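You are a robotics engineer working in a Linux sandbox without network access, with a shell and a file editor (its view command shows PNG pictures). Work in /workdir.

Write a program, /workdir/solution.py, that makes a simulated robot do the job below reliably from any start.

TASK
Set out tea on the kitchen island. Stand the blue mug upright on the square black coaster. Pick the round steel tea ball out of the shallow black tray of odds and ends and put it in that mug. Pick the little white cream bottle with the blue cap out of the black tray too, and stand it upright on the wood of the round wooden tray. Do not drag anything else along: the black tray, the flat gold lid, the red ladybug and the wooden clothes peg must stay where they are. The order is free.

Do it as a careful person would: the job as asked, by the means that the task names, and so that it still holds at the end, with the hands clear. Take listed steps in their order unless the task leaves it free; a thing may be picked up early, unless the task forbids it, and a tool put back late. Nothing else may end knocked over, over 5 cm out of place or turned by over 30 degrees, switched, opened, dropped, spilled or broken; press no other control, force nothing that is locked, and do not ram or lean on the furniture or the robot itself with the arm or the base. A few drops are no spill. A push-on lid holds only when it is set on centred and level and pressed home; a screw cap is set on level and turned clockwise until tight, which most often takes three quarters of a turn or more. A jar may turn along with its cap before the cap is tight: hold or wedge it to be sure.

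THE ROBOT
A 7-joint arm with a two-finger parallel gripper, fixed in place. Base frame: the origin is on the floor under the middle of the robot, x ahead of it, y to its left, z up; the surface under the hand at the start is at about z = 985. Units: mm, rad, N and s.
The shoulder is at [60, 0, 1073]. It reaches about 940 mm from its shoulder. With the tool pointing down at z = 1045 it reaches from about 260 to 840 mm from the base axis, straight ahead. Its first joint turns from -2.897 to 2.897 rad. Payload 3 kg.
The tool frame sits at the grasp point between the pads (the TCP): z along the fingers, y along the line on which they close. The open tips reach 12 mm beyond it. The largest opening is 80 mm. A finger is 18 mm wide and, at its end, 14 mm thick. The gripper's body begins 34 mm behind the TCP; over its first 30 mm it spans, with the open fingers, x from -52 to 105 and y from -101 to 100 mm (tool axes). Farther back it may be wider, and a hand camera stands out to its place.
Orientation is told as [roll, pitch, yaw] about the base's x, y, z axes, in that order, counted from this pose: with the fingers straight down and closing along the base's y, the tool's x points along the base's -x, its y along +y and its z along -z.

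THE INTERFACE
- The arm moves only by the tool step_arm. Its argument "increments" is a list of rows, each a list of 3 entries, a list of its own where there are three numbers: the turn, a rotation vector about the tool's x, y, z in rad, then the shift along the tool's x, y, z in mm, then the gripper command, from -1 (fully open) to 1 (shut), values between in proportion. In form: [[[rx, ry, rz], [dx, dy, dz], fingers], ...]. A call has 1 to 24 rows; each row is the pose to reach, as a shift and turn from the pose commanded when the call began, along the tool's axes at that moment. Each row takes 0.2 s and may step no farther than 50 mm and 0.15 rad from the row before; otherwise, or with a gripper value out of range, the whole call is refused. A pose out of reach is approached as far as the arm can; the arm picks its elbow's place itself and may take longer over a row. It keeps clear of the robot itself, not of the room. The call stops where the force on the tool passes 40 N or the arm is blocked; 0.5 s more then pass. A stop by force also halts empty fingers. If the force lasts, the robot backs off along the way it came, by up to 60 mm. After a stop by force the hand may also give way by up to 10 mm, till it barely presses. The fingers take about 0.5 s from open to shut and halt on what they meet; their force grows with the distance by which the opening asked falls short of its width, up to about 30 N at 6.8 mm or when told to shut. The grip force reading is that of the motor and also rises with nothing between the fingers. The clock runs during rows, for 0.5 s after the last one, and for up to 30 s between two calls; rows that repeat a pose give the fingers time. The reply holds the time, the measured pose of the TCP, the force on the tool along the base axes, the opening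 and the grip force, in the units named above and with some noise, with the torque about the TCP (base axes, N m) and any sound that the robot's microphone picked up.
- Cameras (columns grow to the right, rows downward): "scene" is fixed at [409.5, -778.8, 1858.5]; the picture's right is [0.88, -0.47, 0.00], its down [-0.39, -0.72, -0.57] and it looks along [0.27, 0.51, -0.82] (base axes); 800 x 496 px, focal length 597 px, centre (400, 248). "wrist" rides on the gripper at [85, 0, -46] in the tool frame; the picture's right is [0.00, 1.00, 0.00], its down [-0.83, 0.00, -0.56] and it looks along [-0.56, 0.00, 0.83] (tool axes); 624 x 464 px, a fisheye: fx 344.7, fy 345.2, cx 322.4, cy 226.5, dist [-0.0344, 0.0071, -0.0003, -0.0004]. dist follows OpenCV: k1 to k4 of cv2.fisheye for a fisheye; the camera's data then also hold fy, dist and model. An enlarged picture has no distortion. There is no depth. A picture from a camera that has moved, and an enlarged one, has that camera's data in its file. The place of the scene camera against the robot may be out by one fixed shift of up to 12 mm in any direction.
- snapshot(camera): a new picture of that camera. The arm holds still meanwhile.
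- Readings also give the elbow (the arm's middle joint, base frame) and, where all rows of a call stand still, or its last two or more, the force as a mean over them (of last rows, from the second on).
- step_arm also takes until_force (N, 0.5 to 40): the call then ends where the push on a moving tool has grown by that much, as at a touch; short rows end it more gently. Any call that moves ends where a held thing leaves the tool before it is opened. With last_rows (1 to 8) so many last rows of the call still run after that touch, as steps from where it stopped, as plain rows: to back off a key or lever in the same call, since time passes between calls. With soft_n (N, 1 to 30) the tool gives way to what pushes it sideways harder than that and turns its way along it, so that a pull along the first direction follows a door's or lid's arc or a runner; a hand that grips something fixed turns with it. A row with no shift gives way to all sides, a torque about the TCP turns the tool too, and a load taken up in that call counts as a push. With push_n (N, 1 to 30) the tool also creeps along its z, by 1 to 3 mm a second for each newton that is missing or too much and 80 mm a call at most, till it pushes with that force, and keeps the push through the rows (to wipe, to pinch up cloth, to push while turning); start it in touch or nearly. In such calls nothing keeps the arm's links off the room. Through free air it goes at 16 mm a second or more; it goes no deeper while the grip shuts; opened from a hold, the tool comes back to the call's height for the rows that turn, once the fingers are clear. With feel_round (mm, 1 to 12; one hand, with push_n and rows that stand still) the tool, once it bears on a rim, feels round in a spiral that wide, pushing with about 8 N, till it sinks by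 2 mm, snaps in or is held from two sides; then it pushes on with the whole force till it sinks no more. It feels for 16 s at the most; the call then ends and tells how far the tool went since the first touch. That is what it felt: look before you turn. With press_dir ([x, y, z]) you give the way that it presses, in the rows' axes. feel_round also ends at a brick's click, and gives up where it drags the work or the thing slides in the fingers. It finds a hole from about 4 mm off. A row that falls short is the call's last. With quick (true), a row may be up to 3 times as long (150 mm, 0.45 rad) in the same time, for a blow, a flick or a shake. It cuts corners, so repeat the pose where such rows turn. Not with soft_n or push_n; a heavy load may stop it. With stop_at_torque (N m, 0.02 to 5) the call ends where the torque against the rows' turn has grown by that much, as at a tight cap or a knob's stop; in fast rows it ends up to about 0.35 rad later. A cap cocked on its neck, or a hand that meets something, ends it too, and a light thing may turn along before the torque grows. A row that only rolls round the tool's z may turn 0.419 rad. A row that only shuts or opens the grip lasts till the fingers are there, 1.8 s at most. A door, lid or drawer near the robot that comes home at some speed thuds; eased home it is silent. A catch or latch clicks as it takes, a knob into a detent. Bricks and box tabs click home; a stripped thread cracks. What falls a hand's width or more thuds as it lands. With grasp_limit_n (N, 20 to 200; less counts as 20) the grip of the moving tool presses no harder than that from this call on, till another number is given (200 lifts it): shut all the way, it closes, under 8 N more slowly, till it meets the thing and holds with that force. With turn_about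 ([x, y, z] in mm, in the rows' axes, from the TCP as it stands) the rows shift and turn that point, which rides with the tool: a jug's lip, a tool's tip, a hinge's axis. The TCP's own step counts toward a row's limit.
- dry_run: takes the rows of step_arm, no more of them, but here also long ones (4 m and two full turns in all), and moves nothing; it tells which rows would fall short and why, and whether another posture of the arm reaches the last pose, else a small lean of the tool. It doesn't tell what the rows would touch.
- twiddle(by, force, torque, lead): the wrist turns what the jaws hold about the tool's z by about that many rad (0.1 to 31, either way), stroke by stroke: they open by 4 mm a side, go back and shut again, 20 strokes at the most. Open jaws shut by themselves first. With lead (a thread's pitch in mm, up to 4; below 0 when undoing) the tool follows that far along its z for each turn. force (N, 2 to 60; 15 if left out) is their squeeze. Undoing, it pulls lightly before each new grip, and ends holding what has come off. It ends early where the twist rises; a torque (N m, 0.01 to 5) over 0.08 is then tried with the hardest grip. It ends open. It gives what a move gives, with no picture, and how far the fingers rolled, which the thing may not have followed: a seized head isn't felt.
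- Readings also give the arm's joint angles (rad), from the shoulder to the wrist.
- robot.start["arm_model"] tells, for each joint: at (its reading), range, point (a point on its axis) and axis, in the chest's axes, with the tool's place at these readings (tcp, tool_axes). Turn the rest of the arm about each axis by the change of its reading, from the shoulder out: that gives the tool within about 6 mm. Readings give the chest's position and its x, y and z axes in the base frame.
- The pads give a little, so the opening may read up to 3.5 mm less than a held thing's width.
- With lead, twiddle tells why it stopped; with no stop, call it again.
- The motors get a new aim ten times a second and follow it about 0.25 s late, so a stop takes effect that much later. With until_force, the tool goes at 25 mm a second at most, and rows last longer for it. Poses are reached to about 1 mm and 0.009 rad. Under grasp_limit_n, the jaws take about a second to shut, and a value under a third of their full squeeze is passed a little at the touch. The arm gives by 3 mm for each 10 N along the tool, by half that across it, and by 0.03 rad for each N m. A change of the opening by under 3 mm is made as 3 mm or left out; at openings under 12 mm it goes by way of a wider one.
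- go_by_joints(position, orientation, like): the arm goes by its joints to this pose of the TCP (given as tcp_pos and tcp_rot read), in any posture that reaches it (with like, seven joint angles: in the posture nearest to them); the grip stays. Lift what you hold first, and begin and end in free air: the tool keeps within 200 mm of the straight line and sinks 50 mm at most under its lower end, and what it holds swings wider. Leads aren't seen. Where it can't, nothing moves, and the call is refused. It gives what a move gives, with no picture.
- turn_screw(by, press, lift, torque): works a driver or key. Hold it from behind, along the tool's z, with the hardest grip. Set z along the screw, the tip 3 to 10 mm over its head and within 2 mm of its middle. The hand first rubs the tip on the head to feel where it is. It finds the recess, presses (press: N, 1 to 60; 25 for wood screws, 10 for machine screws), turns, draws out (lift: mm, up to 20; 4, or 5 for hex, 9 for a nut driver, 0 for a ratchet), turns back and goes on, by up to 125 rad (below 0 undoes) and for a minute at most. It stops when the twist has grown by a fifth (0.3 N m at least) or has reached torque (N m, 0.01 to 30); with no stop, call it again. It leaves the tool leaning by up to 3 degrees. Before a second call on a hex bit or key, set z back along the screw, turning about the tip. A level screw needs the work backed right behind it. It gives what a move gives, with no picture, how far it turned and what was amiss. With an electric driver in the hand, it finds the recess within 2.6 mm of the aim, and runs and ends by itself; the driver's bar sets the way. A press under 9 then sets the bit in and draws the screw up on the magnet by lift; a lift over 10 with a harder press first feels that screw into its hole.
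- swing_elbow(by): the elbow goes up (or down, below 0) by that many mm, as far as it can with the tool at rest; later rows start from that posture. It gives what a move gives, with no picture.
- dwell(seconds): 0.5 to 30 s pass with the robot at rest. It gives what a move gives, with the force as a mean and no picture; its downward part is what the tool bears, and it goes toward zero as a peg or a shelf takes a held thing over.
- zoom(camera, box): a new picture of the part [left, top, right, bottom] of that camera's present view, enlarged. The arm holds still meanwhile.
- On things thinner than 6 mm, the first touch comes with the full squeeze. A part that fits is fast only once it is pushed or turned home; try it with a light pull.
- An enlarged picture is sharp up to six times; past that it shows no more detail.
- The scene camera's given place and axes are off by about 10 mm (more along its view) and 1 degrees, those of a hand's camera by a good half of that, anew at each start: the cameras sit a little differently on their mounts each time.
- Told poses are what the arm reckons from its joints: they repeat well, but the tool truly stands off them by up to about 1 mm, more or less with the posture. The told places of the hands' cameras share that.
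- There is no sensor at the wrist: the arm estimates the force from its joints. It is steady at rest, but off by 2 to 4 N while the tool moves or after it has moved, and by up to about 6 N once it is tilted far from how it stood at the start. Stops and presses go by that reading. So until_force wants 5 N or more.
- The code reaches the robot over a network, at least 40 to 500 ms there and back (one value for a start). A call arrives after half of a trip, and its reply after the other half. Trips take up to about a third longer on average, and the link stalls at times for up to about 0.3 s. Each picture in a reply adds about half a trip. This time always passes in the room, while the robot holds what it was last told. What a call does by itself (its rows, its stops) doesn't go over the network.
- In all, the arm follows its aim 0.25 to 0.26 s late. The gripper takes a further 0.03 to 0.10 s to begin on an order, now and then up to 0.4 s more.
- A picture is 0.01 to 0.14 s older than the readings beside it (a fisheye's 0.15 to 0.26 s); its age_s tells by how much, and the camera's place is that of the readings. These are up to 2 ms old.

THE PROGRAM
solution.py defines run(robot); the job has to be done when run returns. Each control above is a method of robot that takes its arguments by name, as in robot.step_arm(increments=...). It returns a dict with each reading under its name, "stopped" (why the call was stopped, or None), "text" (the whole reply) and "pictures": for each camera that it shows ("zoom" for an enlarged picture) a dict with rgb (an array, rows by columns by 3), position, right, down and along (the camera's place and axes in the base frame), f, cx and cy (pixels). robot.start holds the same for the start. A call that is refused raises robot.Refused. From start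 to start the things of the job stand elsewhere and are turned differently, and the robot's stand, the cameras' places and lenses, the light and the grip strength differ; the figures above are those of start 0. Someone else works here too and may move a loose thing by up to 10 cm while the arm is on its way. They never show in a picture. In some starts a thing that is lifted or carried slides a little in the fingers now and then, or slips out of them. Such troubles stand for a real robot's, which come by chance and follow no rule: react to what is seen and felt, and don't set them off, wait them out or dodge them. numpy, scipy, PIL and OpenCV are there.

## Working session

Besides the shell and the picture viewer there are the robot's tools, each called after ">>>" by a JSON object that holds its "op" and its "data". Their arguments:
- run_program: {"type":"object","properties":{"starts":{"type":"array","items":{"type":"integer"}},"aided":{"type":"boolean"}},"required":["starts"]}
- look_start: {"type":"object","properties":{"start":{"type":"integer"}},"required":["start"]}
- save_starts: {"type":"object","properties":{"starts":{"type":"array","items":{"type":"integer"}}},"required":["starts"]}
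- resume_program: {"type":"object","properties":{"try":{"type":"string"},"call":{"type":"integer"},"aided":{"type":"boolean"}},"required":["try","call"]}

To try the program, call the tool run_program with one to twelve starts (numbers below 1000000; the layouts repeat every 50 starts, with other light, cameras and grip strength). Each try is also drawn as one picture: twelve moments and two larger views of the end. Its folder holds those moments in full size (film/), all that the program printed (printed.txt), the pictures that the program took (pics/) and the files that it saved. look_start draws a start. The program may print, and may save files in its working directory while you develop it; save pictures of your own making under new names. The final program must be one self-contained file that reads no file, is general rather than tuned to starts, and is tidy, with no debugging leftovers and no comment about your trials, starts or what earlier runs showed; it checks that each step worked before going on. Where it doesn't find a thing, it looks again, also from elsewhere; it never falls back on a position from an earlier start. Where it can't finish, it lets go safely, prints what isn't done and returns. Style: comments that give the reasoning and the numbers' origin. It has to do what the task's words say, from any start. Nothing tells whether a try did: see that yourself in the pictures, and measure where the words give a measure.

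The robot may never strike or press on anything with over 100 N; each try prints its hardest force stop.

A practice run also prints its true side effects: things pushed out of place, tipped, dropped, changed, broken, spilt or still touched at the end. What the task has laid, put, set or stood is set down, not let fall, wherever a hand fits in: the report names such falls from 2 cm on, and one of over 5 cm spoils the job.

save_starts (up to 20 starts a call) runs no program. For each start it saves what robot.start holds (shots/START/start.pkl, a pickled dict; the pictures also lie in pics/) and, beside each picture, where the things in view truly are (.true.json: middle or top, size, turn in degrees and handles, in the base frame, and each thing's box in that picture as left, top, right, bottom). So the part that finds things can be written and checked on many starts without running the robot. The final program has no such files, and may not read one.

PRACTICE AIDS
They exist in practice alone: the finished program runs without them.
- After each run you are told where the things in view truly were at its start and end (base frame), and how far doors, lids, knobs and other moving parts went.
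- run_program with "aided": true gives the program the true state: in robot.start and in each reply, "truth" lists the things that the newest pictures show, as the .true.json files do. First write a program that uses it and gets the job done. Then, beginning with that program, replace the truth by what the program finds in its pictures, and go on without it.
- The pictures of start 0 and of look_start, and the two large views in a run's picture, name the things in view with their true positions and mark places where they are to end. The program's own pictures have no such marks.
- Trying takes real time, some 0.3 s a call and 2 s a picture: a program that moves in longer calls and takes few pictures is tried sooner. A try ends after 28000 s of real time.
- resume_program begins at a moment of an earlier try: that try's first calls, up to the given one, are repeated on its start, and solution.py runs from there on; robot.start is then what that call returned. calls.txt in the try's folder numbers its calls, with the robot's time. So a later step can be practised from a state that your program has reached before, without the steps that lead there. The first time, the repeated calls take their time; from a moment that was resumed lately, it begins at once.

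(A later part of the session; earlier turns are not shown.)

```bash
cd /workdir; cat src/d_job.py
```

```text
# ---------------------------------------------------------------------------------------------- the job

FLOWER_TOP = WOOD + 330
CAP_GRIP = BOTTLE_HEIGHT - 11       # the middle of the cap
CAP_OPENING = 56                    # 20 mm to spare on each side of the cap
BALL_GRIP = 7       # the TCP above the ball's middle: the tips pass its equator by 5 mm and stay over the floor
LIFT, HOVER = 40, 25                # the black tray's wall is 21 mm high, the coaster 8
RIM_OPENING = 26    # 11 mm to spare on each side of the mug's wall


def mug_balls(mug):
    """Balls that cover the mug, for keeping it clear of things while it is carried."""
    rings = [np.c_[mug[:3] + (MUG_RADIUS - r) * heading(circle(8)) + z * UP, np.full(8, r + 1)]
             for z, r in ((8, 8), (35, 16), (72, 16))]
    return np.vstack(rings + [np.r_[mug[:3] + 65 * heading(mug[3]) + z * UP, 16] for z in (37, 67)])


def bottle_balls(bottle):
    return np.array([[*(bottle[:3] + z * UP), BOTTLE_RADIUS] for z in (15, 45, 75)])


def rim_grip(foot, yaw, lean, side):
    """Poses that pinch the mug's wall, with the mug on the hand's right (side 1) or left (side -1).

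    A leaning finger meets the rim with its edge sooner, so it reaches in less deep.
    """
    depth = np.interp(abs(lean), np.radians([0, 20, 30, 40, 52]), [18, 15, 13, 9, 4])
    wall = foot[..., :3] + (MUG_RADIUS - 2) * side * heading(yaw + np.pi / 2) - 3 * np.sin(lean) * heading(yaw)
    return pose_at(wall + (MUG_HEIGHT - depth) * UP, yaw, lean)


def room_to_grip(poses, lift, obstacles, opening):
    """The least margin at the poses, with the thing lifted, and with the hand backed off."""
    stages = poses, shifted(poses, lift * UP), backed_off(poses)
    return np.min([room(stage, obstacles, fingers(opening)) for stage in stages], 0)


class Job:
    def __init__(self, robot):
        self.robot, self.arm = robot, Arm(robot)
        self.mount = np.zeros(6)
        self.casts = [colour_cast(robot.start["pictures"]["wrist"]["rgb"])]
        self.at = {}                # the places of the things, as last seen
        self.vase_doubt = 90.0      # how far off a first sight of the vase, with no calibration, may be
        self.held = None            # the name of the thing in the fingers
        self.load = NOTHING         # its balls in the tool frame
        self.origin = None          # the pose and the opening with which it was picked up
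        self.ball_rides = False     # whether the ball has gone into the mug, and so goes where that goes

    # What is known of the room.

    def level(self, points):
        """The height of what a thing would stand on at points [x, y]."""
        z = np.full(len(points), ISLAND)
        if "tray" in self.at:
            z[self.inside("tray", TRAY_SIZE, points)] = TRAY_FLOOR
        if "wood" in self.at:
            z[apart(points, self.at["wood"]) < WOOD_RADIUS] = WOOD
        return z

    def level_or_coaster(self, points):
        z = self.level(points)
        if "coaster" in self.at:
            z[self.inside("coaster", COASTER_SIDE, points)] = self.at["coaster"][2] + COASTER_THICKNESS
        return z

    def inside(self, name, size, points):
        place = self.at[name]
        own_axes = heading(place[3] + np.array([0, np.pi / 2]))[:, :2]
        return (np.abs((points[:, :2] - place[:2]) @ own_axes.T) < size / 2).all(1)

    def standing_things(self, *but):
        """Upright cylinders (x, y, radius, bottom, top) round everything tall."""
        doubt = self.vase_doubt
        shapes = {"vase": [(0, 40 + doubt, 0, 182), (0, 60 + doubt, 182, 219), (0, 85 + doubt, 209, 330)],
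                  "candle": [(0, 46, 0, 96)],
                  "bottle": [(0, BOTTLE_RADIUS, 0, BOTTLE_HEIGHT)],
                  "mug": [(0, MUG_RADIUS, 0, MUG_HEIGHT), (55, 12, 0, 82), (70, 12, 0, 82)]}
        return [(*(place[:3] + out * heading(place[3]))[:2], radius, place[2] + bottom, place[2] + top)
                for name, place in self.at.items() if name not in but
                for out, radius, bottom, top in shapes.get(name, [])]

    def obstacles(self, *but):
        flat = [(0, 0, 3000, 0, ISLAND)]
        if "wood" in self.at:
            flat.append((*self.at["wood"][:2], WOOD_RADIUS, 0, WOOD))
        if "tray" in self.at and "tray" not in but:
            tray = self.at["tray"]
            flat += [(*(tray[:3] + out * heading(tray[3]))[:2], 85, 0, TRAY_RIM) for out in (-55, 0, 55)]
        if "vase" not in self.at:       # the flowers may be anywhere that the hand could meet them
            flat.append((*(SHOULDER[:2] + 1000 * unit(self.arm.pose[:2] - SHOULDER[:2])), 700, 0, FLOWER_TOP))
        return flat + self.standing_things(*but)

    def low_things(self):
        """What the finger tips could meet in the black tray: its floor, its walls and the ladybug's dome."""
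        tray = self.at["tray"]
        half = TRAY_SIZE / 2 + 2
        wall = [(x, y) for x in np.linspace(-half[0], half[0], 55) for y in (-half[1], half[1])]
        wall += [(x, y) for x in (-half[0], half[0]) for y in np.linspace(-half[1], half[1], 32)]
        low = [(*(tray[:3] + x * heading(tray[3]) + y * heading(tray[3] + np.pi / 2))[:2], 4, 0, TRAY_RIM + 1)
               for x, y in wall]
        low.append((*tray[:2], 125, 0, TRAY_FLOOR))
        if "ladybug" in self.at:
            low += [(*self.at["ladybug"][:2], r, 0, TRAY_FLOOR + z) for r, z in ((22, 9), (16, 15), (9, 19))]
        return low

    # Going and looking.

    def travel(self, *goals):
        """Go to the first of the goals to which there is a way."""
        load = np.vstack([fingers(self.arm.opening), self.load])
        for goal in goals:
            way = route(self.arm.pose, goal, self.obstacles(self.held), load, self.held in ("bottle", "mug"))
            if way is not None:
                return self.arm.move(*way, step=30 if self.held else 45)
        raise Stuck("no free way for the arm")

    def withdraw(self):
        """Take the hand well clear of everything."""
        bearings, yaws = combinations(np.linspace(-1.4, 1.4, 15), YAWS)
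        poses = pose_at(SHOULDER + 400 * heading(bearings) + 200 * UP, yaws)
        worth = np.minimum(room(poses, self.obstacles()), 100) - 0.05 * length(self.arm.pose, poses)
        self.travel(poses[worth.argmax()])

    def turning(self, poses):
        return np.abs(poses[:, 5] - self.arm.pose[5])

    def snapshot(self):
        picture = self.robot.snapshot(camera="wrist")["pictures"]["wrist"]
        if len(self.casts) < 7:         # from the survey's wide views; close ones are filled by one colour
            self.casts.append(colour_cast(picture["rgb"]))
        return View(picture, np.median(self.casts, 0), self.mount)

    def look_at(self, point, distance, yaw=None, slant=0.0, but=()):
        """A picture of the point from that distance, `slant` off the vertical and with the hand near `yaw`.

        The picture is free of the fingers from 0 to 45 degrees off the tool's axis; the point goes near the
        middle of that. Room for the arm and a clear line of sight come before the wishes.
        """
        yaws, leans, dips, distances = combinations(
            YAWS, np.radians(np.arange(-30, 41, 10)), np.radians([18, 28]), distance * np.array([1, 1.3]))
        axes = tool_axes(pose_at(point, yaws, leans))
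        sight = np.cos(dips)[:, None] * axes[:, :, 2] - np.sin(dips)[:, None] * axes[:, :, 0]
        poses = pose_at(point - distances[:, None] * sight - axes @ CAMERA, yaws, leans)
        margin = room(poses, self.obstacles(self.held), np.vstack([fingers(self.arm.opening), self.load]))
        share = np.linspace(0.2, 1, 9)
        cone = point - (distances[:, None] * share)[..., None] * sight[:, None]
        blocked = np.maximum(-clearance(cone, 50 * (1 - share), self.standing_things(*but)), 0)
        cost = (40 * np.abs(np.arccos(np.minimum(-sight[:, 2], 1)) - slant) + 25 * (distances / distance - 1)
                + (3 * self.turning(poses) if yaw is None else 25 * np.abs(wrap(yaws - yaw)))
                + 0.7 * blocked - np.minimum(margin, 30))
        order = np.argsort(cost)
        self.travel(*poses[order[margin[order] >= 12][:50:10]])
        return self.snapshot()

    def middle(self, name):
        return self.at[name][:3] + LOOKS[name].height * UP

    def note(self, views, name, around, radius, level):
        """Keep the thing's place if it is found."""
        place = find(views, name, around, radius, level)
        if place is not None:
            self.at[name] = place
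        return place is not None

    def sight(self, views, name, radius, enough=None):
        """Search near the thing's last place and note the new one; gives how far it lies off, or None."""
        last = self.at[name]
        place = find(views, name, last, radius, self.level if name == "coaster" else self.level_or_coaster, enough)
        if place is None:
            return None
        if name == "mug":
            place[3] = last[3]
        self.at[name] = place
        return apart(place, last)

    def locate(self, name):
        """Look at a thing from close above; where it isn't, look from farther off and from other sides."""
        misses = 0
        for _ in range(9):
            if misses == 0:
                view = self.look_at(self.middle(name), 210, but=[name])
            else:
                view = self.look_at(self.middle(name), 220 + 50 * misses, self.arm.pose[5] + 2, 0.3, but=[name])
            off = self.sight([view], name, 130 + 70 * misses)
            if off is not None and off < 25 and misses == 0:
                return view
            misses = misses + 1 if off is None else 0
            if misses > 5:
                break
        raise Stuck(f"the {name} is not to be seen")

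    def locate_mug(self):
        views = [self.locate("mug")]
        while (direction := handle_direction(views, self.at["mug"])) is None:
            if len(views) == 4:
                raise Stuck("the mug's handle is not to be seen")
            views.append(self.look_at(self.middle("mug"), 250, self.arm.pose[5] + 2, 0.4, but=["mug"]))
        self.at["mug"][3] = direction
        return views[0]

    def confirm(self, name, tolerance, enough=None):
        """A last look from where the hand is: someone may have moved the thing meanwhile."""
        last = self.at[name]
        off = self.sight([self.snapshot()], name, 120, enough)
        if off is None or off > tolerance:
            raise Trouble(f"the {name} is no longer where it was")
        self.at[name] = last        # the look from above was the more exact one

    # The survey.

    def first_sights(self, pictures, wanted):
        """Rough places from uncalibrated pictures, each from the picture that shows the thing best."""
        views = [View(picture, colour_cast(picture["rgb"]), np.zeros(6)) for picture in pictures.values()]
        for name, level in wanted.items():
            if name not in self.at:
                sights = [(match(view, LOOKS[name], place), place) for view in views
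                          if (place := find([view], name, SHOULDER, 1100, level)) is not None]
                if sights:
                    self.at[name] = max(sights, key=lambda sight: sight[0])[1]

    def find_roughly(self, pictures):
        """Find the lid (for the black tray), the vase (for the wooden one) and the mug."""
        wanted = {"lid": TRAY_FLOOR, "vase": WOOD, "mug": ISLAND}
        self.first_sights(pictures, wanted)
        ahead = np.arctan2(*(np.array(self.robot.start["tcp_pos"]) - SHOULDER)[1::-1])
        for turn in (0, 0.6, -0.6, 1.2, -1.2):      # a sweep from above the flowers, which also clears the scene
            if wanted.keys() <= self.at.keys():
                return
            self.travel(pose_at(np.r_[SHOULDER[:2], FLOWER_TOP + 90] + 400 * heading(ahead + turn), ahead + turn))
            self.first_sights({camera: self.robot.snapshot(camera=camera)["pictures"][camera]
                               for camera in ("wrist", "scene")}, wanted)
        if missing := wanted.keys() - self.at.keys():
            raise Trouble(f"not to be seen: {', '.join(sorted(missing))}")

    def survey_black_tray(self):
        """Look at it from four sides, calibrate the hand camera on its things, and measure the tray."""
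        ahead = np.arctan2(*(self.middle("lid") - SHOULDER)[1::-1])
        views = [self.look_at(self.middle("lid"), 340, ahead - np.pi / 2)]
        marks = {"lid": find(views, "lid", self.at["lid"], 120, TRAY_FLOOR)}
        tray = None if marks["lid"] is None else find(views, "tray", marks["lid"], 100, ISLAND)
        if tray is None:
            raise Trouble("the black tray is not where it seemed to be")
        marks["bottle"] = find(views, "bottle", tray, 130, TRAY_FLOOR)
        marks["flange"] = find(views, "flange", tray, 110, TRAY_FLOOR)
        marks["mug"] = find(views, "mug", self.at["mug"], 80, ISLAND)
        for quarter, slant in enumerate((0.4, 0.1, 0.4)):
            views.append(self.look_at(tray[:3] + 50 * UP, 250, ahead + quarter * np.pi / 2, slant))
            if marks["bottle"] is None:
                marks["bottle"] = find(views[-1:], "bottle", tray, 200, TRAY_FLOOR)
        marks = {name: place for name, place in marks.items() if place is not None}
        calibrate(views, marks)
        middle = np.r_[tray[:2], TRAY_FLOOR, 0]     # where to begin looking for what was missed so far
        self.at.update(tray=tray, bottle=marks.get("bottle", middle), ball=marks.get("flange", middle.copy()))
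        self.note(views, "tray", tray, 40, ISLAND)
        self.note(views, "ladybug", tray, 110, TRAY_FLOOR)

    def survey_wooden_tray(self):
        """Measure the wooden tray and what is on it, adding views from other sides until all has been seen.

        The first view is from far and low, as the hand may not come near the flowers before the vase is known,
        and from above they hide it.
        """
        views, yaw = [], None
        for _ in range(7):
            if self.vase_doubt:
                views.append(self.look_at(self.middle("vase"), 430, yaw, 0.9, but=["vase"]))
            else:
                views.append(self.look_at(self.at.get("wood", self.at["vase"])[:3] + 40 * UP, 340, yaw, 0.45))
            yaw = self.arm.pose[5] + 1.3
            if not self.note(views, "vase", self.at["vase"], 40 + self.vase_doubt, WOOD):
                continue
            self.vase_doubt = 0.0
            if not self.note(views, "wood", self.at["vase"], WOOD_RADIUS - 30, ISLAND):
                continue
            self.note(views, "candle", self.at["wood"], WOOD_RADIUS - 30, WOOD)
            self.note(views[-1:], "coaster", self.at["wood"], WOOD_RADIUS + 100, self.level)
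            if len(views) >= 3 and {"candle", "coaster"} <= self.at.keys():
                return
        if missing := {"wood", "coaster"} - self.at.keys():
            raise Trouble(f"not to be seen: {', '.join(sorted(missing))}")
< truncated lines 282-290 >
...y()
                self.locate_mug()
                return
            except Trouble as trouble:
                if not tries_left:
                    raise
                print(f"Surveying again: {trouble}")
                self.at, self.vase_doubt, pictures = {}, 90.0, {}
                self.rise(FLOWER_TOP + 60)

    # Taking and leaving.

    def pick_up(self, name, grip, widths, load):
        """From just above `grip`: reach down, shut the fingers, check the width that they hold, and lift."""
        opening = self.arm.opening
        if self.arm.feel(grip, 8) and np.linalg.norm((self.arm.pose - grip)[:3]) > 4:
            raise Trouble(f"the fingers met something on their way to the {name}")
        if not widths[0] < self.arm.grip(0) < widths[1]:
            self.arm.grip(opening)
            raise Trouble(f"the fingers did not close on the {name}")
        self.held, self.load, self.origin = name, in_hand(load, grip), (grip, opening)
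        self.arm.move(shifted(grip, LIFT * UP), step=12)
        self.check_hold()

    def check_hold(self):
        if self.arm.width < 2:
            raise Trouble(f"the {self.held} slipped out of the fingers")

    def set_down(self, pose, opening):
        """Lower the held thing until it stands, as it may have slid in the fingers, and let go."""
        self.check_hold()
        if not self.arm.feel(shifted(pose, -14 * UP), 7 if self.held == "mug" else 5):
            raise Trouble(f"nothing bears the {self.held} here")
        self.let_go(opening)

    def let_go(self, opening):
        self.arm.grip(opening)
        self.held, self.load = None, NOTHING
        self.arm.move(backed_off(self.arm.pose), step=15)

    def rise(self, z):
        """Go up to that height, drawing the arm in as far as its reach calls for."""
        if z > self.arm.pose[2]:
            inward = unit((SHOULDER - self.arm.pose[:3]) * [1, 1, 0])
            poses = np.array([shifted(self.arm.pose, (z - self.arm.pose[2]) * UP + d * inward) for d in range(0, 200, 10)])
            self.arm.move(poses[np.argmax(arm_shape(poses)[2] > 4)], step=20)

    def recover(self):
        """After trouble: put back what is still held, note where a lost thing fell, and get the hand clear."""
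        if self.held and self.arm.grip(0) > 2:
            grip, opening = self.origin
            with suppress(Trouble):         # with no way back, it is set down right here
                self.travel(shifted(grip, LIFT * UP))
            with suppress(Trouble):
                self.arm.feel(shifted(self.arm.pose, (grip[2] - 14 - self.arm.pose[2]) * UP), 6)
            self.note_load()
            self.let_go(opening)
        elif self.held:
            self.note_load()
            self.held, self.load = None, NOTHING
        self.rise(min(self.arm.pose[2] + 50, WOOD + BOTTLE_HEIGHT + 40))

    def note_load(self):
        self.at[self.held][:2] = riding(self.load, self.arm.pose[None])[0].mean(0)[:2]

    def first_carriable(self, name, plans, balls):
        """The best of the plans (worth, grip, pose to set down at) along which the thing can be carried."""
        for _, pick, put in sorted(plans, key=lambda plan: -plan[0]):
            load = np.vstack([fingers(0), in_hand(balls, pick)])
            if route(shifted(pick, LIFT * UP), shifted(put, HOVER * UP), self.obstacles(name), load, True):
                return pick, put
        raise Stuck(f"no way to bring the {name} to its place")

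    # The bottle.

    def bottle_is_set(self):
        self.locate("bottle")
        bottle = self.at["bottle"]
        on_wood = apart(bottle, self.at["wood"]) < WOOD_RADIUS - BOTTLE_RADIUS
        return on_wood and not self.inside("coaster", COASTER_SIDE + 2 * BOTTLE_RADIUS, bottle[None])[0]

    def free_spots(self):
        """Spots on the bare wood for the bottle, and their worth: well inside, and out of the mug's way."""
        spots = patch(self.at["wood"], WOOD_RADIUS - BOTTLE_RADIUS - 18, 10)
        spots = spots[apart(spots, self.at["coaster"]) > COASTER_SIDE / np.sqrt(2) + BOTTLE_RADIUS + 15]
        feet = np.c_[spots, np.full(len(spots), WOOD)]
        gaps = clearance(feet[:, None] + 40 * UP, BOTTLE_RADIUS, self.standing_things("bottle"))
        feet, gaps = feet[gaps > 15], gaps[gaps > 15]
        worth = 0.2 * np.minimum(gaps, 40) - 0.4 * np.maximum(apart(feet, self.at["wood"]), 100)
        with suppress(Stuck):
            pick, put = self.plan_mug("bottle")
            path = rows_through([shifted(pick, 60 * UP), shifted(put, HOVER * UP), put, backed_off(put)], 30)
            balls = np.vstack([HAND, in_hand(mug_balls(self.at["mug"]), pick)])
            for index, (x, y, _) in enumerate(feet):
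                gap = clearance(riding(balls, path), balls[:, 3], [(x, y, BOTTLE_RADIUS, 0, WOOD + BOTTLE_HEIGHT)])
                worth[index] += 0.6 * min(gap.min(), 35)
        return feet, worth

    def plan_bottle(self):
        """The grip on the cap and the pose for setting down. They share one lean, so the bottle stays upright."""
        obstacles, (feet, comfort) = self.obstacles("bottle"), self.free_spots()
        spot, yaws = combinations(np.arange(len(feet)), YAWS[::2])
        plans = []
        for lean in np.radians([0, 12, 24, 35, 45, 55, 65]):
            picks = pose_at(self.at["bottle"][:3] + CAP_GRIP * UP, YAWS, lean)
            puts = pose_at(feet[spot] + CAP_GRIP * UP, yaws, lean)
            pick_room, put_room = (room_to_grip(poses, LIFT, obstacles, CAP_OPENING) for poses in (picks, puts))
            i = np.argmax(np.minimum(pick_room, 30) - 2 * self.turning(picks))
            worth = np.minimum(put_room, 30) + comfort[spot] - 2 * np.abs(puts[:, 5] - picks[i, 5])
            j = np.argmax(worth - 100 * (put_room < 10))
            if min(pick_room[i], put_room[j]) > 5:
                plans.append((min(pick_room[i], 30) + worth[j] - 25 * lean, picks[i], puts[j]))
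        return self.first_carriable("bottle", plans, bottle_balls(self.at["bottle"]))

    def set_bottle(self):
        pick, put = self.plan_bottle()
        self.arm.opening = CAP_OPENING
        self.travel(shifted(pick, 50 * UP))
        self.confirm("bottle", 5)
        self.pick_up("bottle", pick, (12, 24), bottle_balls(self.at["bottle"]))
        self.travel(shifted(put, HOVER * UP))
        self.set_down(put, 46)
        self.at["bottle"] = np.r_[put[:2], WOOD, 0]

    # The tea ball.

    def ball_is_in(self):
        """Deep in the mug the ball is dim, so less of a match will do there; an empty mug gives under 0.4."""
        view, mug = self.locate_mug(), self.at["mug"]
        if self.ball_rides or apart(self.at["ball"], mug) < MUG_RADIUS:
            self.at["ball"][:2] = mug[:2]
            for _ in range(3):
                if find([view], "ball", mug, MUG_RADIUS - BALL_RADIUS, mug[2] + MUG_FLOOR, 0.47) is not None:
                    self.ball_rides = True
                    return True
                view = self.look_at(self.middle("mug"), 250, self.arm.pose[5] + 2, but=["mug"])
        self.locate("ball")
        self.ball_rides = apart(self.at["ball"], mug) < MUG_RADIUS
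        return self.ball_rides

    def plan_ball(self):
        """The grip on the ball and the opening to come with. In a corner, a roll lifts one tip over the wall."""
        centre, obstacles, low = self.middle("ball"), self.obstacles("tray"), self.low_things()
        yaws, leans, rolls = combinations(YAWS, np.radians([0, 18, 34]), np.radians([0, -20, 20]))
        poses = pose_at(centre, yaws, leans, rolls)
        poses = shifted(poses, -BALL_GRIP * tool_axes(poses)[:, :, 2])
        margin = np.minimum(room(poses, obstacles), room(backed_off(poses), obstacles))
        plans = []
        for opening in (56, 51, 47):        # the flange is 43 mm across
            tips = clearance(riding(fingers(opening), poses), fingers(opening)[:, 3], low + obstacles)
            worth = (6 * np.minimum(tips, 7) + 1.2 * opening + np.minimum(margin, 25) - 100 * (margin < 5)
                     - 2 * self.turning(poses) - 20 * leans - 25 * np.abs(rolls))
            i = worth.argmax()
            if margin[i] >= 5 and tips[i] > -2:
                plans.append((worth[i], poses[i], opening))
        if not plans:
            raise Stuck("no way to get the fingers round the ball")
        return max(plans, key=lambda plan: plan[0])[1:]

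    def over_mug(self):
        """The most upright pose that holds the ball 20 mm clear over the mug's mouth."""
        yaws, leans = combinations(YAWS, np.radians(np.arange(0, 46, 5)))
        poses = pose_at(self.middle("mug") + (BALL_RADIUS + 20) * UP, yaws, leans)
        poses = shifted(poses, -(BALL_GRIP + 1) * tool_axes(poses)[:, :, 2])
        margin = np.minimum(room(poses, self.obstacles()), room(shifted(poses, -55 * UP), self.obstacles("mug")))
        best = np.argmax(np.minimum(margin, 20) - 50 * leans - 2 * self.turning(poses) - 100 * (margin < 5))
        if margin[best] < 5:
            raise Stuck("no way to reach over the mug")
        return poses[best]

    def put_ball_in(self):
        self.over_mug()         # is there a way at all?
        pick, self.arm.opening = self.plan_ball()
        self.travel(shifted(pick, -55 * tool_axes(pick)[:, 2]))
        self.confirm("ball", 5, 0.45)
        self.pick_up("ball", pick, (32, 45), np.array([[*self.middle("ball"), BALL_RADIUS + 2]]))
        for _ in range(4):      # the mug may have been moved meanwhile; the ball hides a part of its rim
            self.travel(over := self.over_mug())
            off = self.sight([self.snapshot()], "mug", 40, 0.45)
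            if off is not None and off < 8:
                break
            self.locate_mug()
        else:
            raise Trouble("the mug does not stay put")
        self.check_hold()
        # The fingers fit into the mouth up to their knuckles; from there the ball has to be let go.
        if self.arm.feel(shifted(over, -66 * UP), 5):
            self.arm.move(shifted(self.arm.pose, 2 * UP))
        self.check_hold()
        if self.arm.pose[2] > self.middle("mug")[2] + 20:
            raise Trouble("the ball does not go into the mug")
        for opening in (45, 50, 56):        # no wider than it takes, or the fingers push on the mug
            self.arm.grip(opening)
            if self.arm.grip(26) < 31:
                break
        self.held, self.load, self.ball_rides = None, NOTHING, True
        self.arm.move(over, step=15)

    # The mug.

    def mug_is_set(self):
        if apart(self.at["mug"], self.at["coaster"]) > 2 * MUG_RADIUS:
            return False
        self.locate("mug")
        for turn in (0, 1.5, 1.5):      # under the mug only the coaster's near half shows, and only from the side
            view = self.look_at(self.middle("coaster"), 280, self.arm.pose[5] + turn, 0.6, but=["mug"])
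            if self.sight([view], "coaster", 60, 0.4) is not None:
                break
        else:
            self.locate("coaster")
        return apart(self.at["mug"], self.at["coaster"]) < 10

    def plan_mug(self, *but):
        """The grip on the rim and the pose for setting down. They share lean and side, but not the yaw."""
        mug, obstacles = self.at["mug"], self.obstacles("mug", *but)
        goal = self.at["coaster"][:3] + COASTER_THICKNESS * UP
        handle_there = goal + 70 * heading(mug[3] + YAWS - YAWS[:, None]) + 50 * UP     # [pick's yaw, put's yaw]
        handle_room = clearance(handle_there[:, :, None], 12, self.standing_things("mug", *but))
        plans = []
        for side, lean in zip(*combinations([1, -1], np.radians([0, 10, 20, 27, 34, 40, 46, 52, -10, -20, -30]))):
            # Held by one side of its rim, the mug hangs with its foot some 3 mm toward that side.
            picks = rim_grip(mug, YAWS, lean, side)
            puts = rim_grip(goal - 3 * side * heading(YAWS + np.pi / 2), YAWS, lean, side)
            pick_room = room_to_grip(picks, LIFT, obstacles, RIM_OPENING)
            put_room = room_to_grip(puts, HOVER, obstacles, RIM_OPENING)
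            # The outer finger needs a good 30 degrees between itself and the handle.
            pick_room = np.minimum(pick_room, 100 * (np.abs(wrap(YAWS + side * np.pi / 2 - mug[3])) - 0.55))
            margin = np.minimum(np.minimum(pick_room[:, None], put_room), handle_room)
            # Past 40 degrees the grip gets shallow; that is only for a mug that can't be reached otherwise.
            worth = (np.minimum(margin, 28) + 0.03 * (np.minimum(pick_room, 50)[:, None] + np.minimum(put_room, 50))
                     - 12 * abs(lean) - 150 * max(lean - 0.7, 0) - 1.5 * np.abs(picks[:, None, 5] - puts[:, 5]))
            i, j = np.unravel_index(worth.argmax(), worth.shape)
            if margin[i, j] > 2:
                plans.append((worth[i, j], picks[i], puts[j]))
        return self.first_carriable("mug", plans, mug_balls(mug))

    def set_mug(self):
        if apart(self.at["mug"], self.at["coaster"]) > 2 * MUG_RADIUS:
            self.locate("coaster")
        self.locate_mug()
        pick, put = self.plan_mug()
        self.arm.opening = RIM_OPENING
        self.travel(backed_off(pick))
        self.confirm("mug", 8)
        self.pick_up("mug", pick, (2, 11), mug_balls(self.at["mug"]))
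        self.travel(shifted(put, HOVER * UP))
        self.set_down(put, RIM_OPENING)
        self.at["mug"] = np.r_[self.at["coaster"][:3] + COASTER_THICKNESS * UP, self.at["mug"][3] + put[5] - pick[5]]

    # The whole.

    def achieve(self, is_done, act):
        """Look, and act until a look shows the step done. A slip or a moved thing only costs another try."""
        for _ in range(12):
            try:
                if is_done():
                    return True
                act()
            except (Trouble, self.robot.Refused) as trouble:
                print(f"Trouble: {trouble}")
                self.recover()
                if isinstance(trouble, Stuck):
                    break
        return False


def run(robot):
    job = Job(robot)
    steps = {"the bottle on the wooden tray": (job.bottle_is_set, job.set_bottle),
             "the tea ball in the mug": (job.ball_is_in, job.put_ball_in),
             "the mug on the coaster": (job.mug_is_set, job.set_mug)}
    done = dict.fromkeys(steps, False)
    try:
        job.survey()
        # A later round checks that all still holds, and takes up what had no way before the others were done.
        for later in (False, True, True):
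            for what, (is_done, act) in steps.items():
                done[what] = job.achieve(is_done, act)
            if later and all(done.values()):
                break
    except (Trouble, robot.Refused) as trouble:
        print(f"Stopping: {trouble}")
    with suppress(Trouble, robot.Refused):
        if job.held:
            job.recover()
        job.withdraw()
    undone = [what for what in steps if not done[what]]
    print(f"Not done: {'; '.join(undone)}." if undone else "Tea is set out.")
```

```bash
cd /workdir; sed -n 276,296p src/d_job.py; cat src/z_dev.py src/x1.py dev/ed.py dev/summ.py dev/sim.py dev/sh.py; ls runs dev
```

```text
            self.note(views, "candle", self.at["wood"], WOOD_RADIUS - 30, WOOD)
            self.note(views[-1:], "coaster", self.at["wood"], WOOD_RADIUS + 100, self.level)
            if len(views) >= 3 and {"candle", "coaster"} <= self.at.keys():
                return
        if missing := {"wood", "coaster"} - self.at.keys():
            raise Trouble(f"not to be seen: {', '.join(sorted(missing))}")

    def survey(self):
        self.arm.take(self.robot.swing_elbow(by=200))       # the posture that arm_shape reckons with
        pictures = self.robot.start["pictures"]
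        for tries_left in (2, 1, 0):
            try:
                self.find_roughly(pictures)
                self.survey_black_tray()
                self.survey_wooden_tray()
                self.locate_mug()
                return
            except Trouble as trouble:
                if not tries_left:
                    raise
                print(f"Surveying again: {trouble}")


_run = run
def run(robot):
    import sys, pickle, time, traceback, inspect
    sys.stdout = open("out.txt", "w", buffering=1)
    log = []; T = {}; moves = []
    N = {'mug':'mug','slate coaster':'coaster','tea ball':'ball','miniature bottle':'bottle','canning lid':'lid','ladybug magnet':'ladybug','black drip tray':'tray','wooden turntable tray':'wood','orange vase':'vase','jar candle':'candle','clothes peg':'peg'}
    def upd(r):
        for o in r.get('truth') or []:
            n = N.get(o['name'])
            if not n: continue
            y = np.radians(o['yaw']); c = np.array(o['centre'][:2], float)
            if n == 'mug': c -= 19.5*np.array([np.cos(y), np.sin(y)])
            q = np.r_[c, o['centre'][2]-20 if n == 'ball' else o['foot_top_z'][0], y, o['tilt']]
            if n in T and np.linalg.norm(q[:3]-T[n][:3]) > 4: print('   ~', n, (q-T[n])[:3].round(), 'z', q[2], 'tilt', o['tilt'])
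            T[n] = q
    upd(robot.start)
    class R:
        Refused = robot.Refused; start = robot.start
        def __getattr__(s, k): return getattr(robot, k)
        def snapshot(s, camera):
            r = robot.snapshot(camera=camera); upd(r)
            tag = '<'.join(f.function for f in inspect.stack()[2:5])
            log.append((tag, r['pictures'][camera], dict(T), J[0].mount.copy(), np.median(J[0].casts, 0), {k: v.copy() for k, v in J[0].at.items()}))
            print('#%d' % (len(log)-1), tag, J[0].arm.pose[:3].round(), np.degrees(J[0].arm.pose[3:]).round(), 't', J[0].arm.readings['time_s'])
            return r
        def step_arm(s, **k):
            p0 = J[0].arm.pose.copy(); r = robot.step_arm(**k); moves.append((p0, k, {a: b for a, b in r.items() if a not in ('pictures', 'truth')}))
            if 'short' in r['text'] or 'reach' in r['text']: print('    TEXT', r['text'][:900].replace('\n', ' | '))
            if r['stopped'] or not np.any([i[1] for i in k['increments']]): print('    arm', r['tcp_pos'], 'w', r['gripper_width'], 'F', r['ft_force'], (r['stopped'] or '')[:60])
            return r
    J = []; init = Job.__init__
    def init2(s, r): J.append(s); init(s, r)
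    Job.__init__ = init2
    _find = find
    def find2(views, name, around, radius, level, enough=None):
        if inspect.stack()[1].function == 'calibrate': return _find(views, name, around, radius, level, enough)
        q = _find(views, name, around, radius, level, -9)
        if q is None: print('    find', name, 'not in view'); return None
        sc = max([match(v, LOOKS[name], q) for v in views if v.shows(q[:3]+LOOKS[name].height*UP)[0]] or [0]); ok = sc >= (enough or LOOKS[name].enough)
        print('    find', name, '%.2f' % sc, 'err %s' % (q-T[name][:4])[:3].round(1) if name in T else q[:3].round(), '' if ok else 'NO')
        return q if ok else None
    globals()['find'] = find2
    _hd = handle_direction
    def hd(v, m):
        h = _hd(v, m); print('    handle', h if h is None or 'mug' not in T else np.degrees(wrap(h-T['mug'][3])).round()); return h
    globals()['handle_direction'] = hd
    t0 = time.process_time()
    try: globals().get('experiment', _run)(R())
    except Exception: traceback.print_exc(file=sys.stdout)
    finally:
        Job.__init__ = init; globals().update(find=_find, handle_direction=_hd)
    print('cpu', round(time.process_time()-t0), 'mount', J[0].mount.round(3)); pickle.dump(log, open('log.pkl', 'wb')); pickle.dump(moves, open('moves.pkl', 'wb'))


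def experiment(robot):
    job = Job(robot); job.vase_doubt = 0
    S = {}
    def truth():
        r = robot.snapshot(camera="wrist")
        for o in r["truth"]:
            S[o["name"]] = o
        o = S["mug"]; y = np.radians(o["yaw"])
        return np.r_[np.array(o["centre"][:2]) - 19.5 * heading(y)[:2], o["centre"][2] - 46, y], o["tilt"]
    for o in robot.start["truth"]: S[o["name"]] = o
    o = S["mug"]; y = np.radians(o["yaw"]); home = np.r_[np.array(o["centre"][:2]) - 19.5 * heading(y)[:2], ISLAND, y]
    w = S["wooden turntable tray"]; a = np.radians(w["yaw"])
    job.at = dict(mug=home.copy(), wood=np.r_[w["centre"][:2], ISLAND, 0], vase=np.r_[np.array(w["centre"][:2]) + 70 * heading(a)[:2], WOOD, 0],
                  bottle=np.r_[S["miniature bottle"]["centre"][:2], TRAY_FLOOR, 0])
    home[:2] += 40 * unit((job.at["wood"] - home)[:2])
    away = unit((np.array(S["black drip tray"]["centre"]) + np.array(w["centre"])) / 2 - home[:3]) * [1, 1, 0]
    for n in range(10):
        lean, extra = (0.0, 6) if n % 2 else (np.radians(40), 0)
        mug = job.at["mug"]
        best = None
        for side in (1, -1):
            picks = shifted(rim_grip(mug, YAWS, lean, side), -extra * UP)
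            m = np.minimum(np.minimum(room_to_grip(picks, 60, job.obstacles("mug"), 26), 30), 100 * (np.abs(wrap(YAWS + side * np.pi / 2 - mug[3])) - 0.6)) - job.turning(picks)
            if best is None or m.max() > best[0]: best = m.max(), picks[m.argmax()]
        pick = best[1]; job.arm.opening = 26; log = "CYCLE %d lean %.0f" % (n, np.degrees(lean))
        def rel(tag):
            q, tilt = truth(); d = (q[:3] - job.arm.pose[:3]) - (mug[:3] - pick[:3])
            return " | %s w %.1f d %s tilt %d" % (tag, job.arm.width, d.round().astype(int), tilt)
        try:
            job.travel(backed_off(pick))
            job.pick_up("mug", pick, (2, 11), mug_balls(mug)); log += rel("lift")
            base = shifted(pick, home[:3] - mug[:3])
            job.arm.move(shifted(base, 50 * UP + 60 * away), shifted(base, 50 * UP - 20 * away), shifted(base, 50 * UP + 60 * away), shifted(base, 25 * UP), step=30); log += rel("carry")
            job.set_down(base, 26)
        except Trouble as t:
            log += " LOST " + str(t)[20:45]
            job.held, job.load = None, NOTHING; job.rise(1150)
        job.arm.opening = 80
        q, tilt = truth(); job.at["mug"] = q; job.look_at(job.middle("mug"), 250, but=["mug"]); q, tilt = truth(); job.at["mug"] = np.r_[q[:2], ISLAND, q[3]]
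        print(log, "end tilt", tilt)
        if tilt > 10: break
def sub(path, pairs):
    path='/workdir/src/'+path; s=open(path).read()
    for a,b in pairs:
        assert s.count(a)==1,(path,a,s.count(a))
        s=s.replace(a,b)
    open(path,'w').write(s)
def cut(path,a,b,new):
    path='/workdir/src/'+path; s=open(path).read(); i=s.index(a); j=s.index(b,i) if b else len(s); open(path,'w').write(s[:i]+new+s[j:])
import sys,glob,re,pickle,numpy as np
for d in sorted(glob.glob(f'/workdir/runs/{sys.argv[1]}_start*'),key=lambda s:int(s.split('start')[-1])):
    t=open(d+'/out.txt').read().split('\n'); log=pickle.load(open(d+'/log.pkl','rb')); T=log[-1][2]; at=log[-1][5]
    out=d.split('/')[-1]+' pics %d'%len(log)
    if {'mug','coaster','ball','bottle','wood'}<=T.keys(): out+=' mug %.1f tilt %d z %d | ball %.0f z %d | bottle r %.0f z %d tilt %d |'%(np.hypot(*(T['mug']-T['coaster'])[:2]),T['mug'][4],T['mug'][2],np.hypot(*(T['ball']-T['mug'])[:2]),T['ball'][2]-T['mug'][2],np.hypot(*(T['bottle']-T['wood'])[:2]),T['bottle'][2],T['bottle'][4])
    for n in('vase','candle'):
        if n in T and n in at: out+=' %s %.0f'%(n,np.hypot(*(T[n][:2]-at[n][:2])))
    print(out,[l for l in t if l.startswith(('Tea','Not'))])
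    for l in t:
        if l.startswith(('Trou','Surv','Stop','Trace')) or 'Error' in l or 'TEXT' in l or ('~' in l and not l.endswith('tilt 0')): print('      ',l[:150])
"""Kinematic dry test of the planning on true / synthetic layouts."""
import sys,pickle,time,numpy as np
src=''.join(open(f'/workdir/src/{f}.py').read() for f in('a_head','b_see','c_move','d_job'))
exec(src)
L=pickle.load(open('/workdir/dev/layouts.pkl','rb'))
def rot(a): return np.array([[np.cos(a),-np.sin(a)],[np.sin(a),np.cos(a)]])
def complete(T):
    T={k:v.copy() for k,v in T.items()}; w=T['wood']
    T['vase']=np.r_[w[:2]+rot(w[3])@[70,-5],WOOD,0]; T['candle']=np.r_[w[:2]+rot(w[3])@[-30,40],WOOD,0]
    for n,z in(('wood',ISLAND),('tray',ISLAND),('mug',ISLAND),('coaster',WOOD),('bottle',TRAY_FLOOR),('ball',TRAY_FLOOR)): T[n][2]=z
    return T
def synth(seed):
    g=np.random.default_rng(seed); side=g.choice(3)
    while True:
        T=complete(L[int(g.choice([0,1,2,3,8,9]))]); a=T['wood'][3]+np.radians(4); w=T['wood'][:2].copy()
        for k in T:
            if k!='tcp': T[k][:2]=rot(-a)@(T[k][:2]-w); T[k][3]-=a
        T['mug']=np.r_[g.uniform(-30,330),g.uniform(-620,-290),ISLAND,g.uniform(-3.14,3.14)]
        base,face=[((g.uniform(-790,-507),g.uniform(-600,-100)),0),((g.uniform(-350,350),g.uniform(-950,-840)),90),((g.uniform(600,780),g.uniform(-600,-100)),180)][side]
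        f=np.radians(face+g.choice([-45,0,45]))
        for k in T:
            if k!='tcp': T[k][:2]=rot(-f)@(T[k][:2]-base); T[k][3]-=f
        d={k:np.hypot(T[k][0]-60,T[k][1]) for k in T}; b={k:np.arctan2(T[k][1],T[k][0]-60) for k in T}
        if 330<d['tray']<800 and d['wood']<900 and 300<d['mug']<915 and max(abs(b[k]) for k in('tray','wood','mug'))<1.62 and apart(T['mug'],T['tray'])>190 and apart(T['mug'],T['wood'])>290:
            T['tcp']=np.r_[SHOULDER[:2]+450*unit(T['tray'][:2]-SHOULDER[:2]),1400]; return T
class FakeArm:
    def __init__(s,p): s.pose=pose_at(p,0.); s.opening=80; s.dist=0
    def move(s,*goals,step=0):
        for g in goals: s.dist+=length(s.pose,g); s.pose=g
def trial(T):
    j=Job.__new__(Job); j.arm=FakeArm(T['tcp']); j.at={k:v.copy() for k,v in T.items() if k not in('tcp','peg')}; j.vase_doubt=0; j.held=None; j.load=NOTHING; j.snapshot=lambda:None
    out={}; stage='start'
    def take(name,p,balls,lift): j.held,j.load=name,in_hand(balls,p); j.arm.pose=shifted(p,LIFT*UP); j.arm.opening=0
    def leave(p): j.held,j.load=None,NOTHING; j.arm.pose=backed_off(p)
    try:
        j.vase_doubt=90; keep=j.at; j.at={n:keep[n] for n in('lid','vase','mug')}; ahead=np.arctan2(*(j.middle('lid')-SHOULDER)[1::-1])
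        stage='survey'; j.look_at(j.middle('lid'),340,ahead-np.pi/2)
        for q,sl in enumerate((.4,.1,.4)): j.look_at(T['tray'][:3]+50*UP,250,ahead+q*np.pi/2,sl)
        j.at.update({n:keep[n] for n in('tray','bottle')}); stage='vase'; j.look_at(j.middle('vase'),430,None,.9,but=['vase']); out['vz']=j.arm.pose[2]; j.at=keep; j.vase_doubt=0
        for _ in range(2): stage='wood'; j.look_at(T['wood'][:3]+40*UP,340,j.arm.pose[5]+1.3,.45)
        for n in('mug','bottle'): stage='look '+n; j.look_at(j.middle(n),210,but=[n])
        stage='plan bottle'; pick,put=j.plan_bottle(); j.arm.opening=56; out.update(bl=-np.degrees(pick[4]),r=apart(put,T['wood']),broom=room(put[None],j.obstacles('bottle'),fingers(56))[0])
        stage='to bottle'; j.travel(shifted(pick,50*UP)); take('bottle',pick,bottle_balls(j.at['bottle']),45)
        stage='carry bottle'; j.travel(shifted(put,25*UP)); leave(put); j.at['bottle']=np.r_[put[:2],WOOD,0]
        def ball():
            nonlocal stage
            for n in('mug','ball'): stage='look2 '+n; j.look_at(j.middle(n),210,but=[n])
            stage='over mug'; j.over_mug()
            stage='plan ball'; pick,j.arm.opening=j.plan_ball(); j.travel(shifted(pick,-55*tool_axes(pick)[:,2])); take('ball',pick,np.array([[*j.middle('ball'),22]]),45)
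            stage='over mug'; o=j.over_mug(); j.travel(o); out['ol']=-np.degrees(o[4]); j.held,j.load=None,NOTHING
        j.look_at(j.middle('bottle'),210,but=['bottle'])
        try: ball()
        except Stuck: out['late']=1
        for n in('mug','coaster','mug'): stage='look3 '+n; j.look_at(j.middle(n),210,but=[n])
        stage='plan mug'; pick,put=j.plan_mug(); j.arm.opening=26; out.update(ml=-np.degrees(pick[4]),mroom=min(room(np.array([pick,put]),j.obstacles('mug'),fingers(26))))
        stage='to mug'; j.travel(backed_off(pick)); take('mug',pick,mug_balls(j.at['mug']),35)
        stage='carry mug'; j.travel(shifted(put,25*UP)); leave(put); j.at['mug']=np.r_[T['coaster'][:2],WOOD+8,T['mug'][3]+put[5]-pick[5]]
        for n in('mug','bottle'): stage='look4 '+n; j.look_at(j.middle(n),210,but=[n])
        stage='look coaster'; j.look_at(j.middle('coaster'),280,j.arm.pose[5],0.6,but=['mug'])
        if 'late' in out: ball()
        stage='withdraw'; j.withdraw()
        stage='ok'
    except Trouble as t: stage+=': '+str(t)
    out['path']=j.arm.dist
    return stage,out
def one(s):
    T=complete(L[s]) if s<20 else synth(s); t=time.process_time(); st,o=trial(T)
    return s,st,'%d %s yaw %.0f d co %.0f mug %.0f %s cpu %.1f'%(s,st,np.degrees(wrap(T['wood'][3])),apart(T['coaster'],SHOULDER),apart(T['mug'],SHOULDER),' '.join('%s %.0f'%kv for kv in o.items()),time.process_time()-t)
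if __name__=='__main__':
    from multiprocessing import Pool
    with Pool() as p: R=p.map(one,range(int(sys.argv[1]),int(sys.argv[2])),1)
    for s,st,l in R:
        if st!='ok' or 'late' in l or len(R)<25: print(l)
    print(sum(r[1]=='ok' for r in R),'of',len(R))
import sys,pickle,glob; sys.path.insert(0,'/workdir/dev')
from mont import *
ims=[]
for arg in sys.argv[1:]:
    run,idx=arg.split(':'); log=pickle.load(open(glob.glob(f'/workdir/runs/{run.replace("/","_start")}')[0]+'/log.pkl','rb'))
    for i in idx.split(','):
        im=log[int(i)][1]['rgb'].copy(); cv2.putText(im,f'{run} #{i}',(5,22),0,.7,(255,255,0),2); ims.append(im); print(arg,i,log[int(i)][0],log[int(i)][4].round(2))
mont(ims,min(3,len(ims)),'/workdir/dev/m1.png')
dev:
aided0.py
colors.py
data.py
ed.py
geo.py
layouts.pkl
lib0.py
m1.png
m2.png
m3.png
mont.py
mounts.pkl
plan0.py
sh.py
show.py
sim.py
summ.py
t_b.py
t_ball.py
t_ball2.py
t_busy.py
t_cal.py
t_cal2.py
t_crop.py
t_dims.py
t_first.py
t_mv.py
t_plan.py
t_tray.py
t_vis.py
vis0.py
vis1.py

runs:
002_start4
003_start19
004_start19
005_start7
006_start7
007_start0
007_start1
008_start10
008_start11
008_start12
008_start13
008_start14
008_start2
008_start3
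008_start4
008_start5
008_start6
008_start8
008_start9
009_start0
009_start12
010_start0
010_start12
011_start1
011_start10
011_start14
011_start15
011_start16
011_start17
011_start18
011_start19
011_start3
011_start5
011_start7
011_start9
012_start15
012_start3
012_start5
013_start3
014_start3
015_start14
015_start15
015_start16
015_start3
015_start5
015_start9
016_start15
016_start16
016_start3
```

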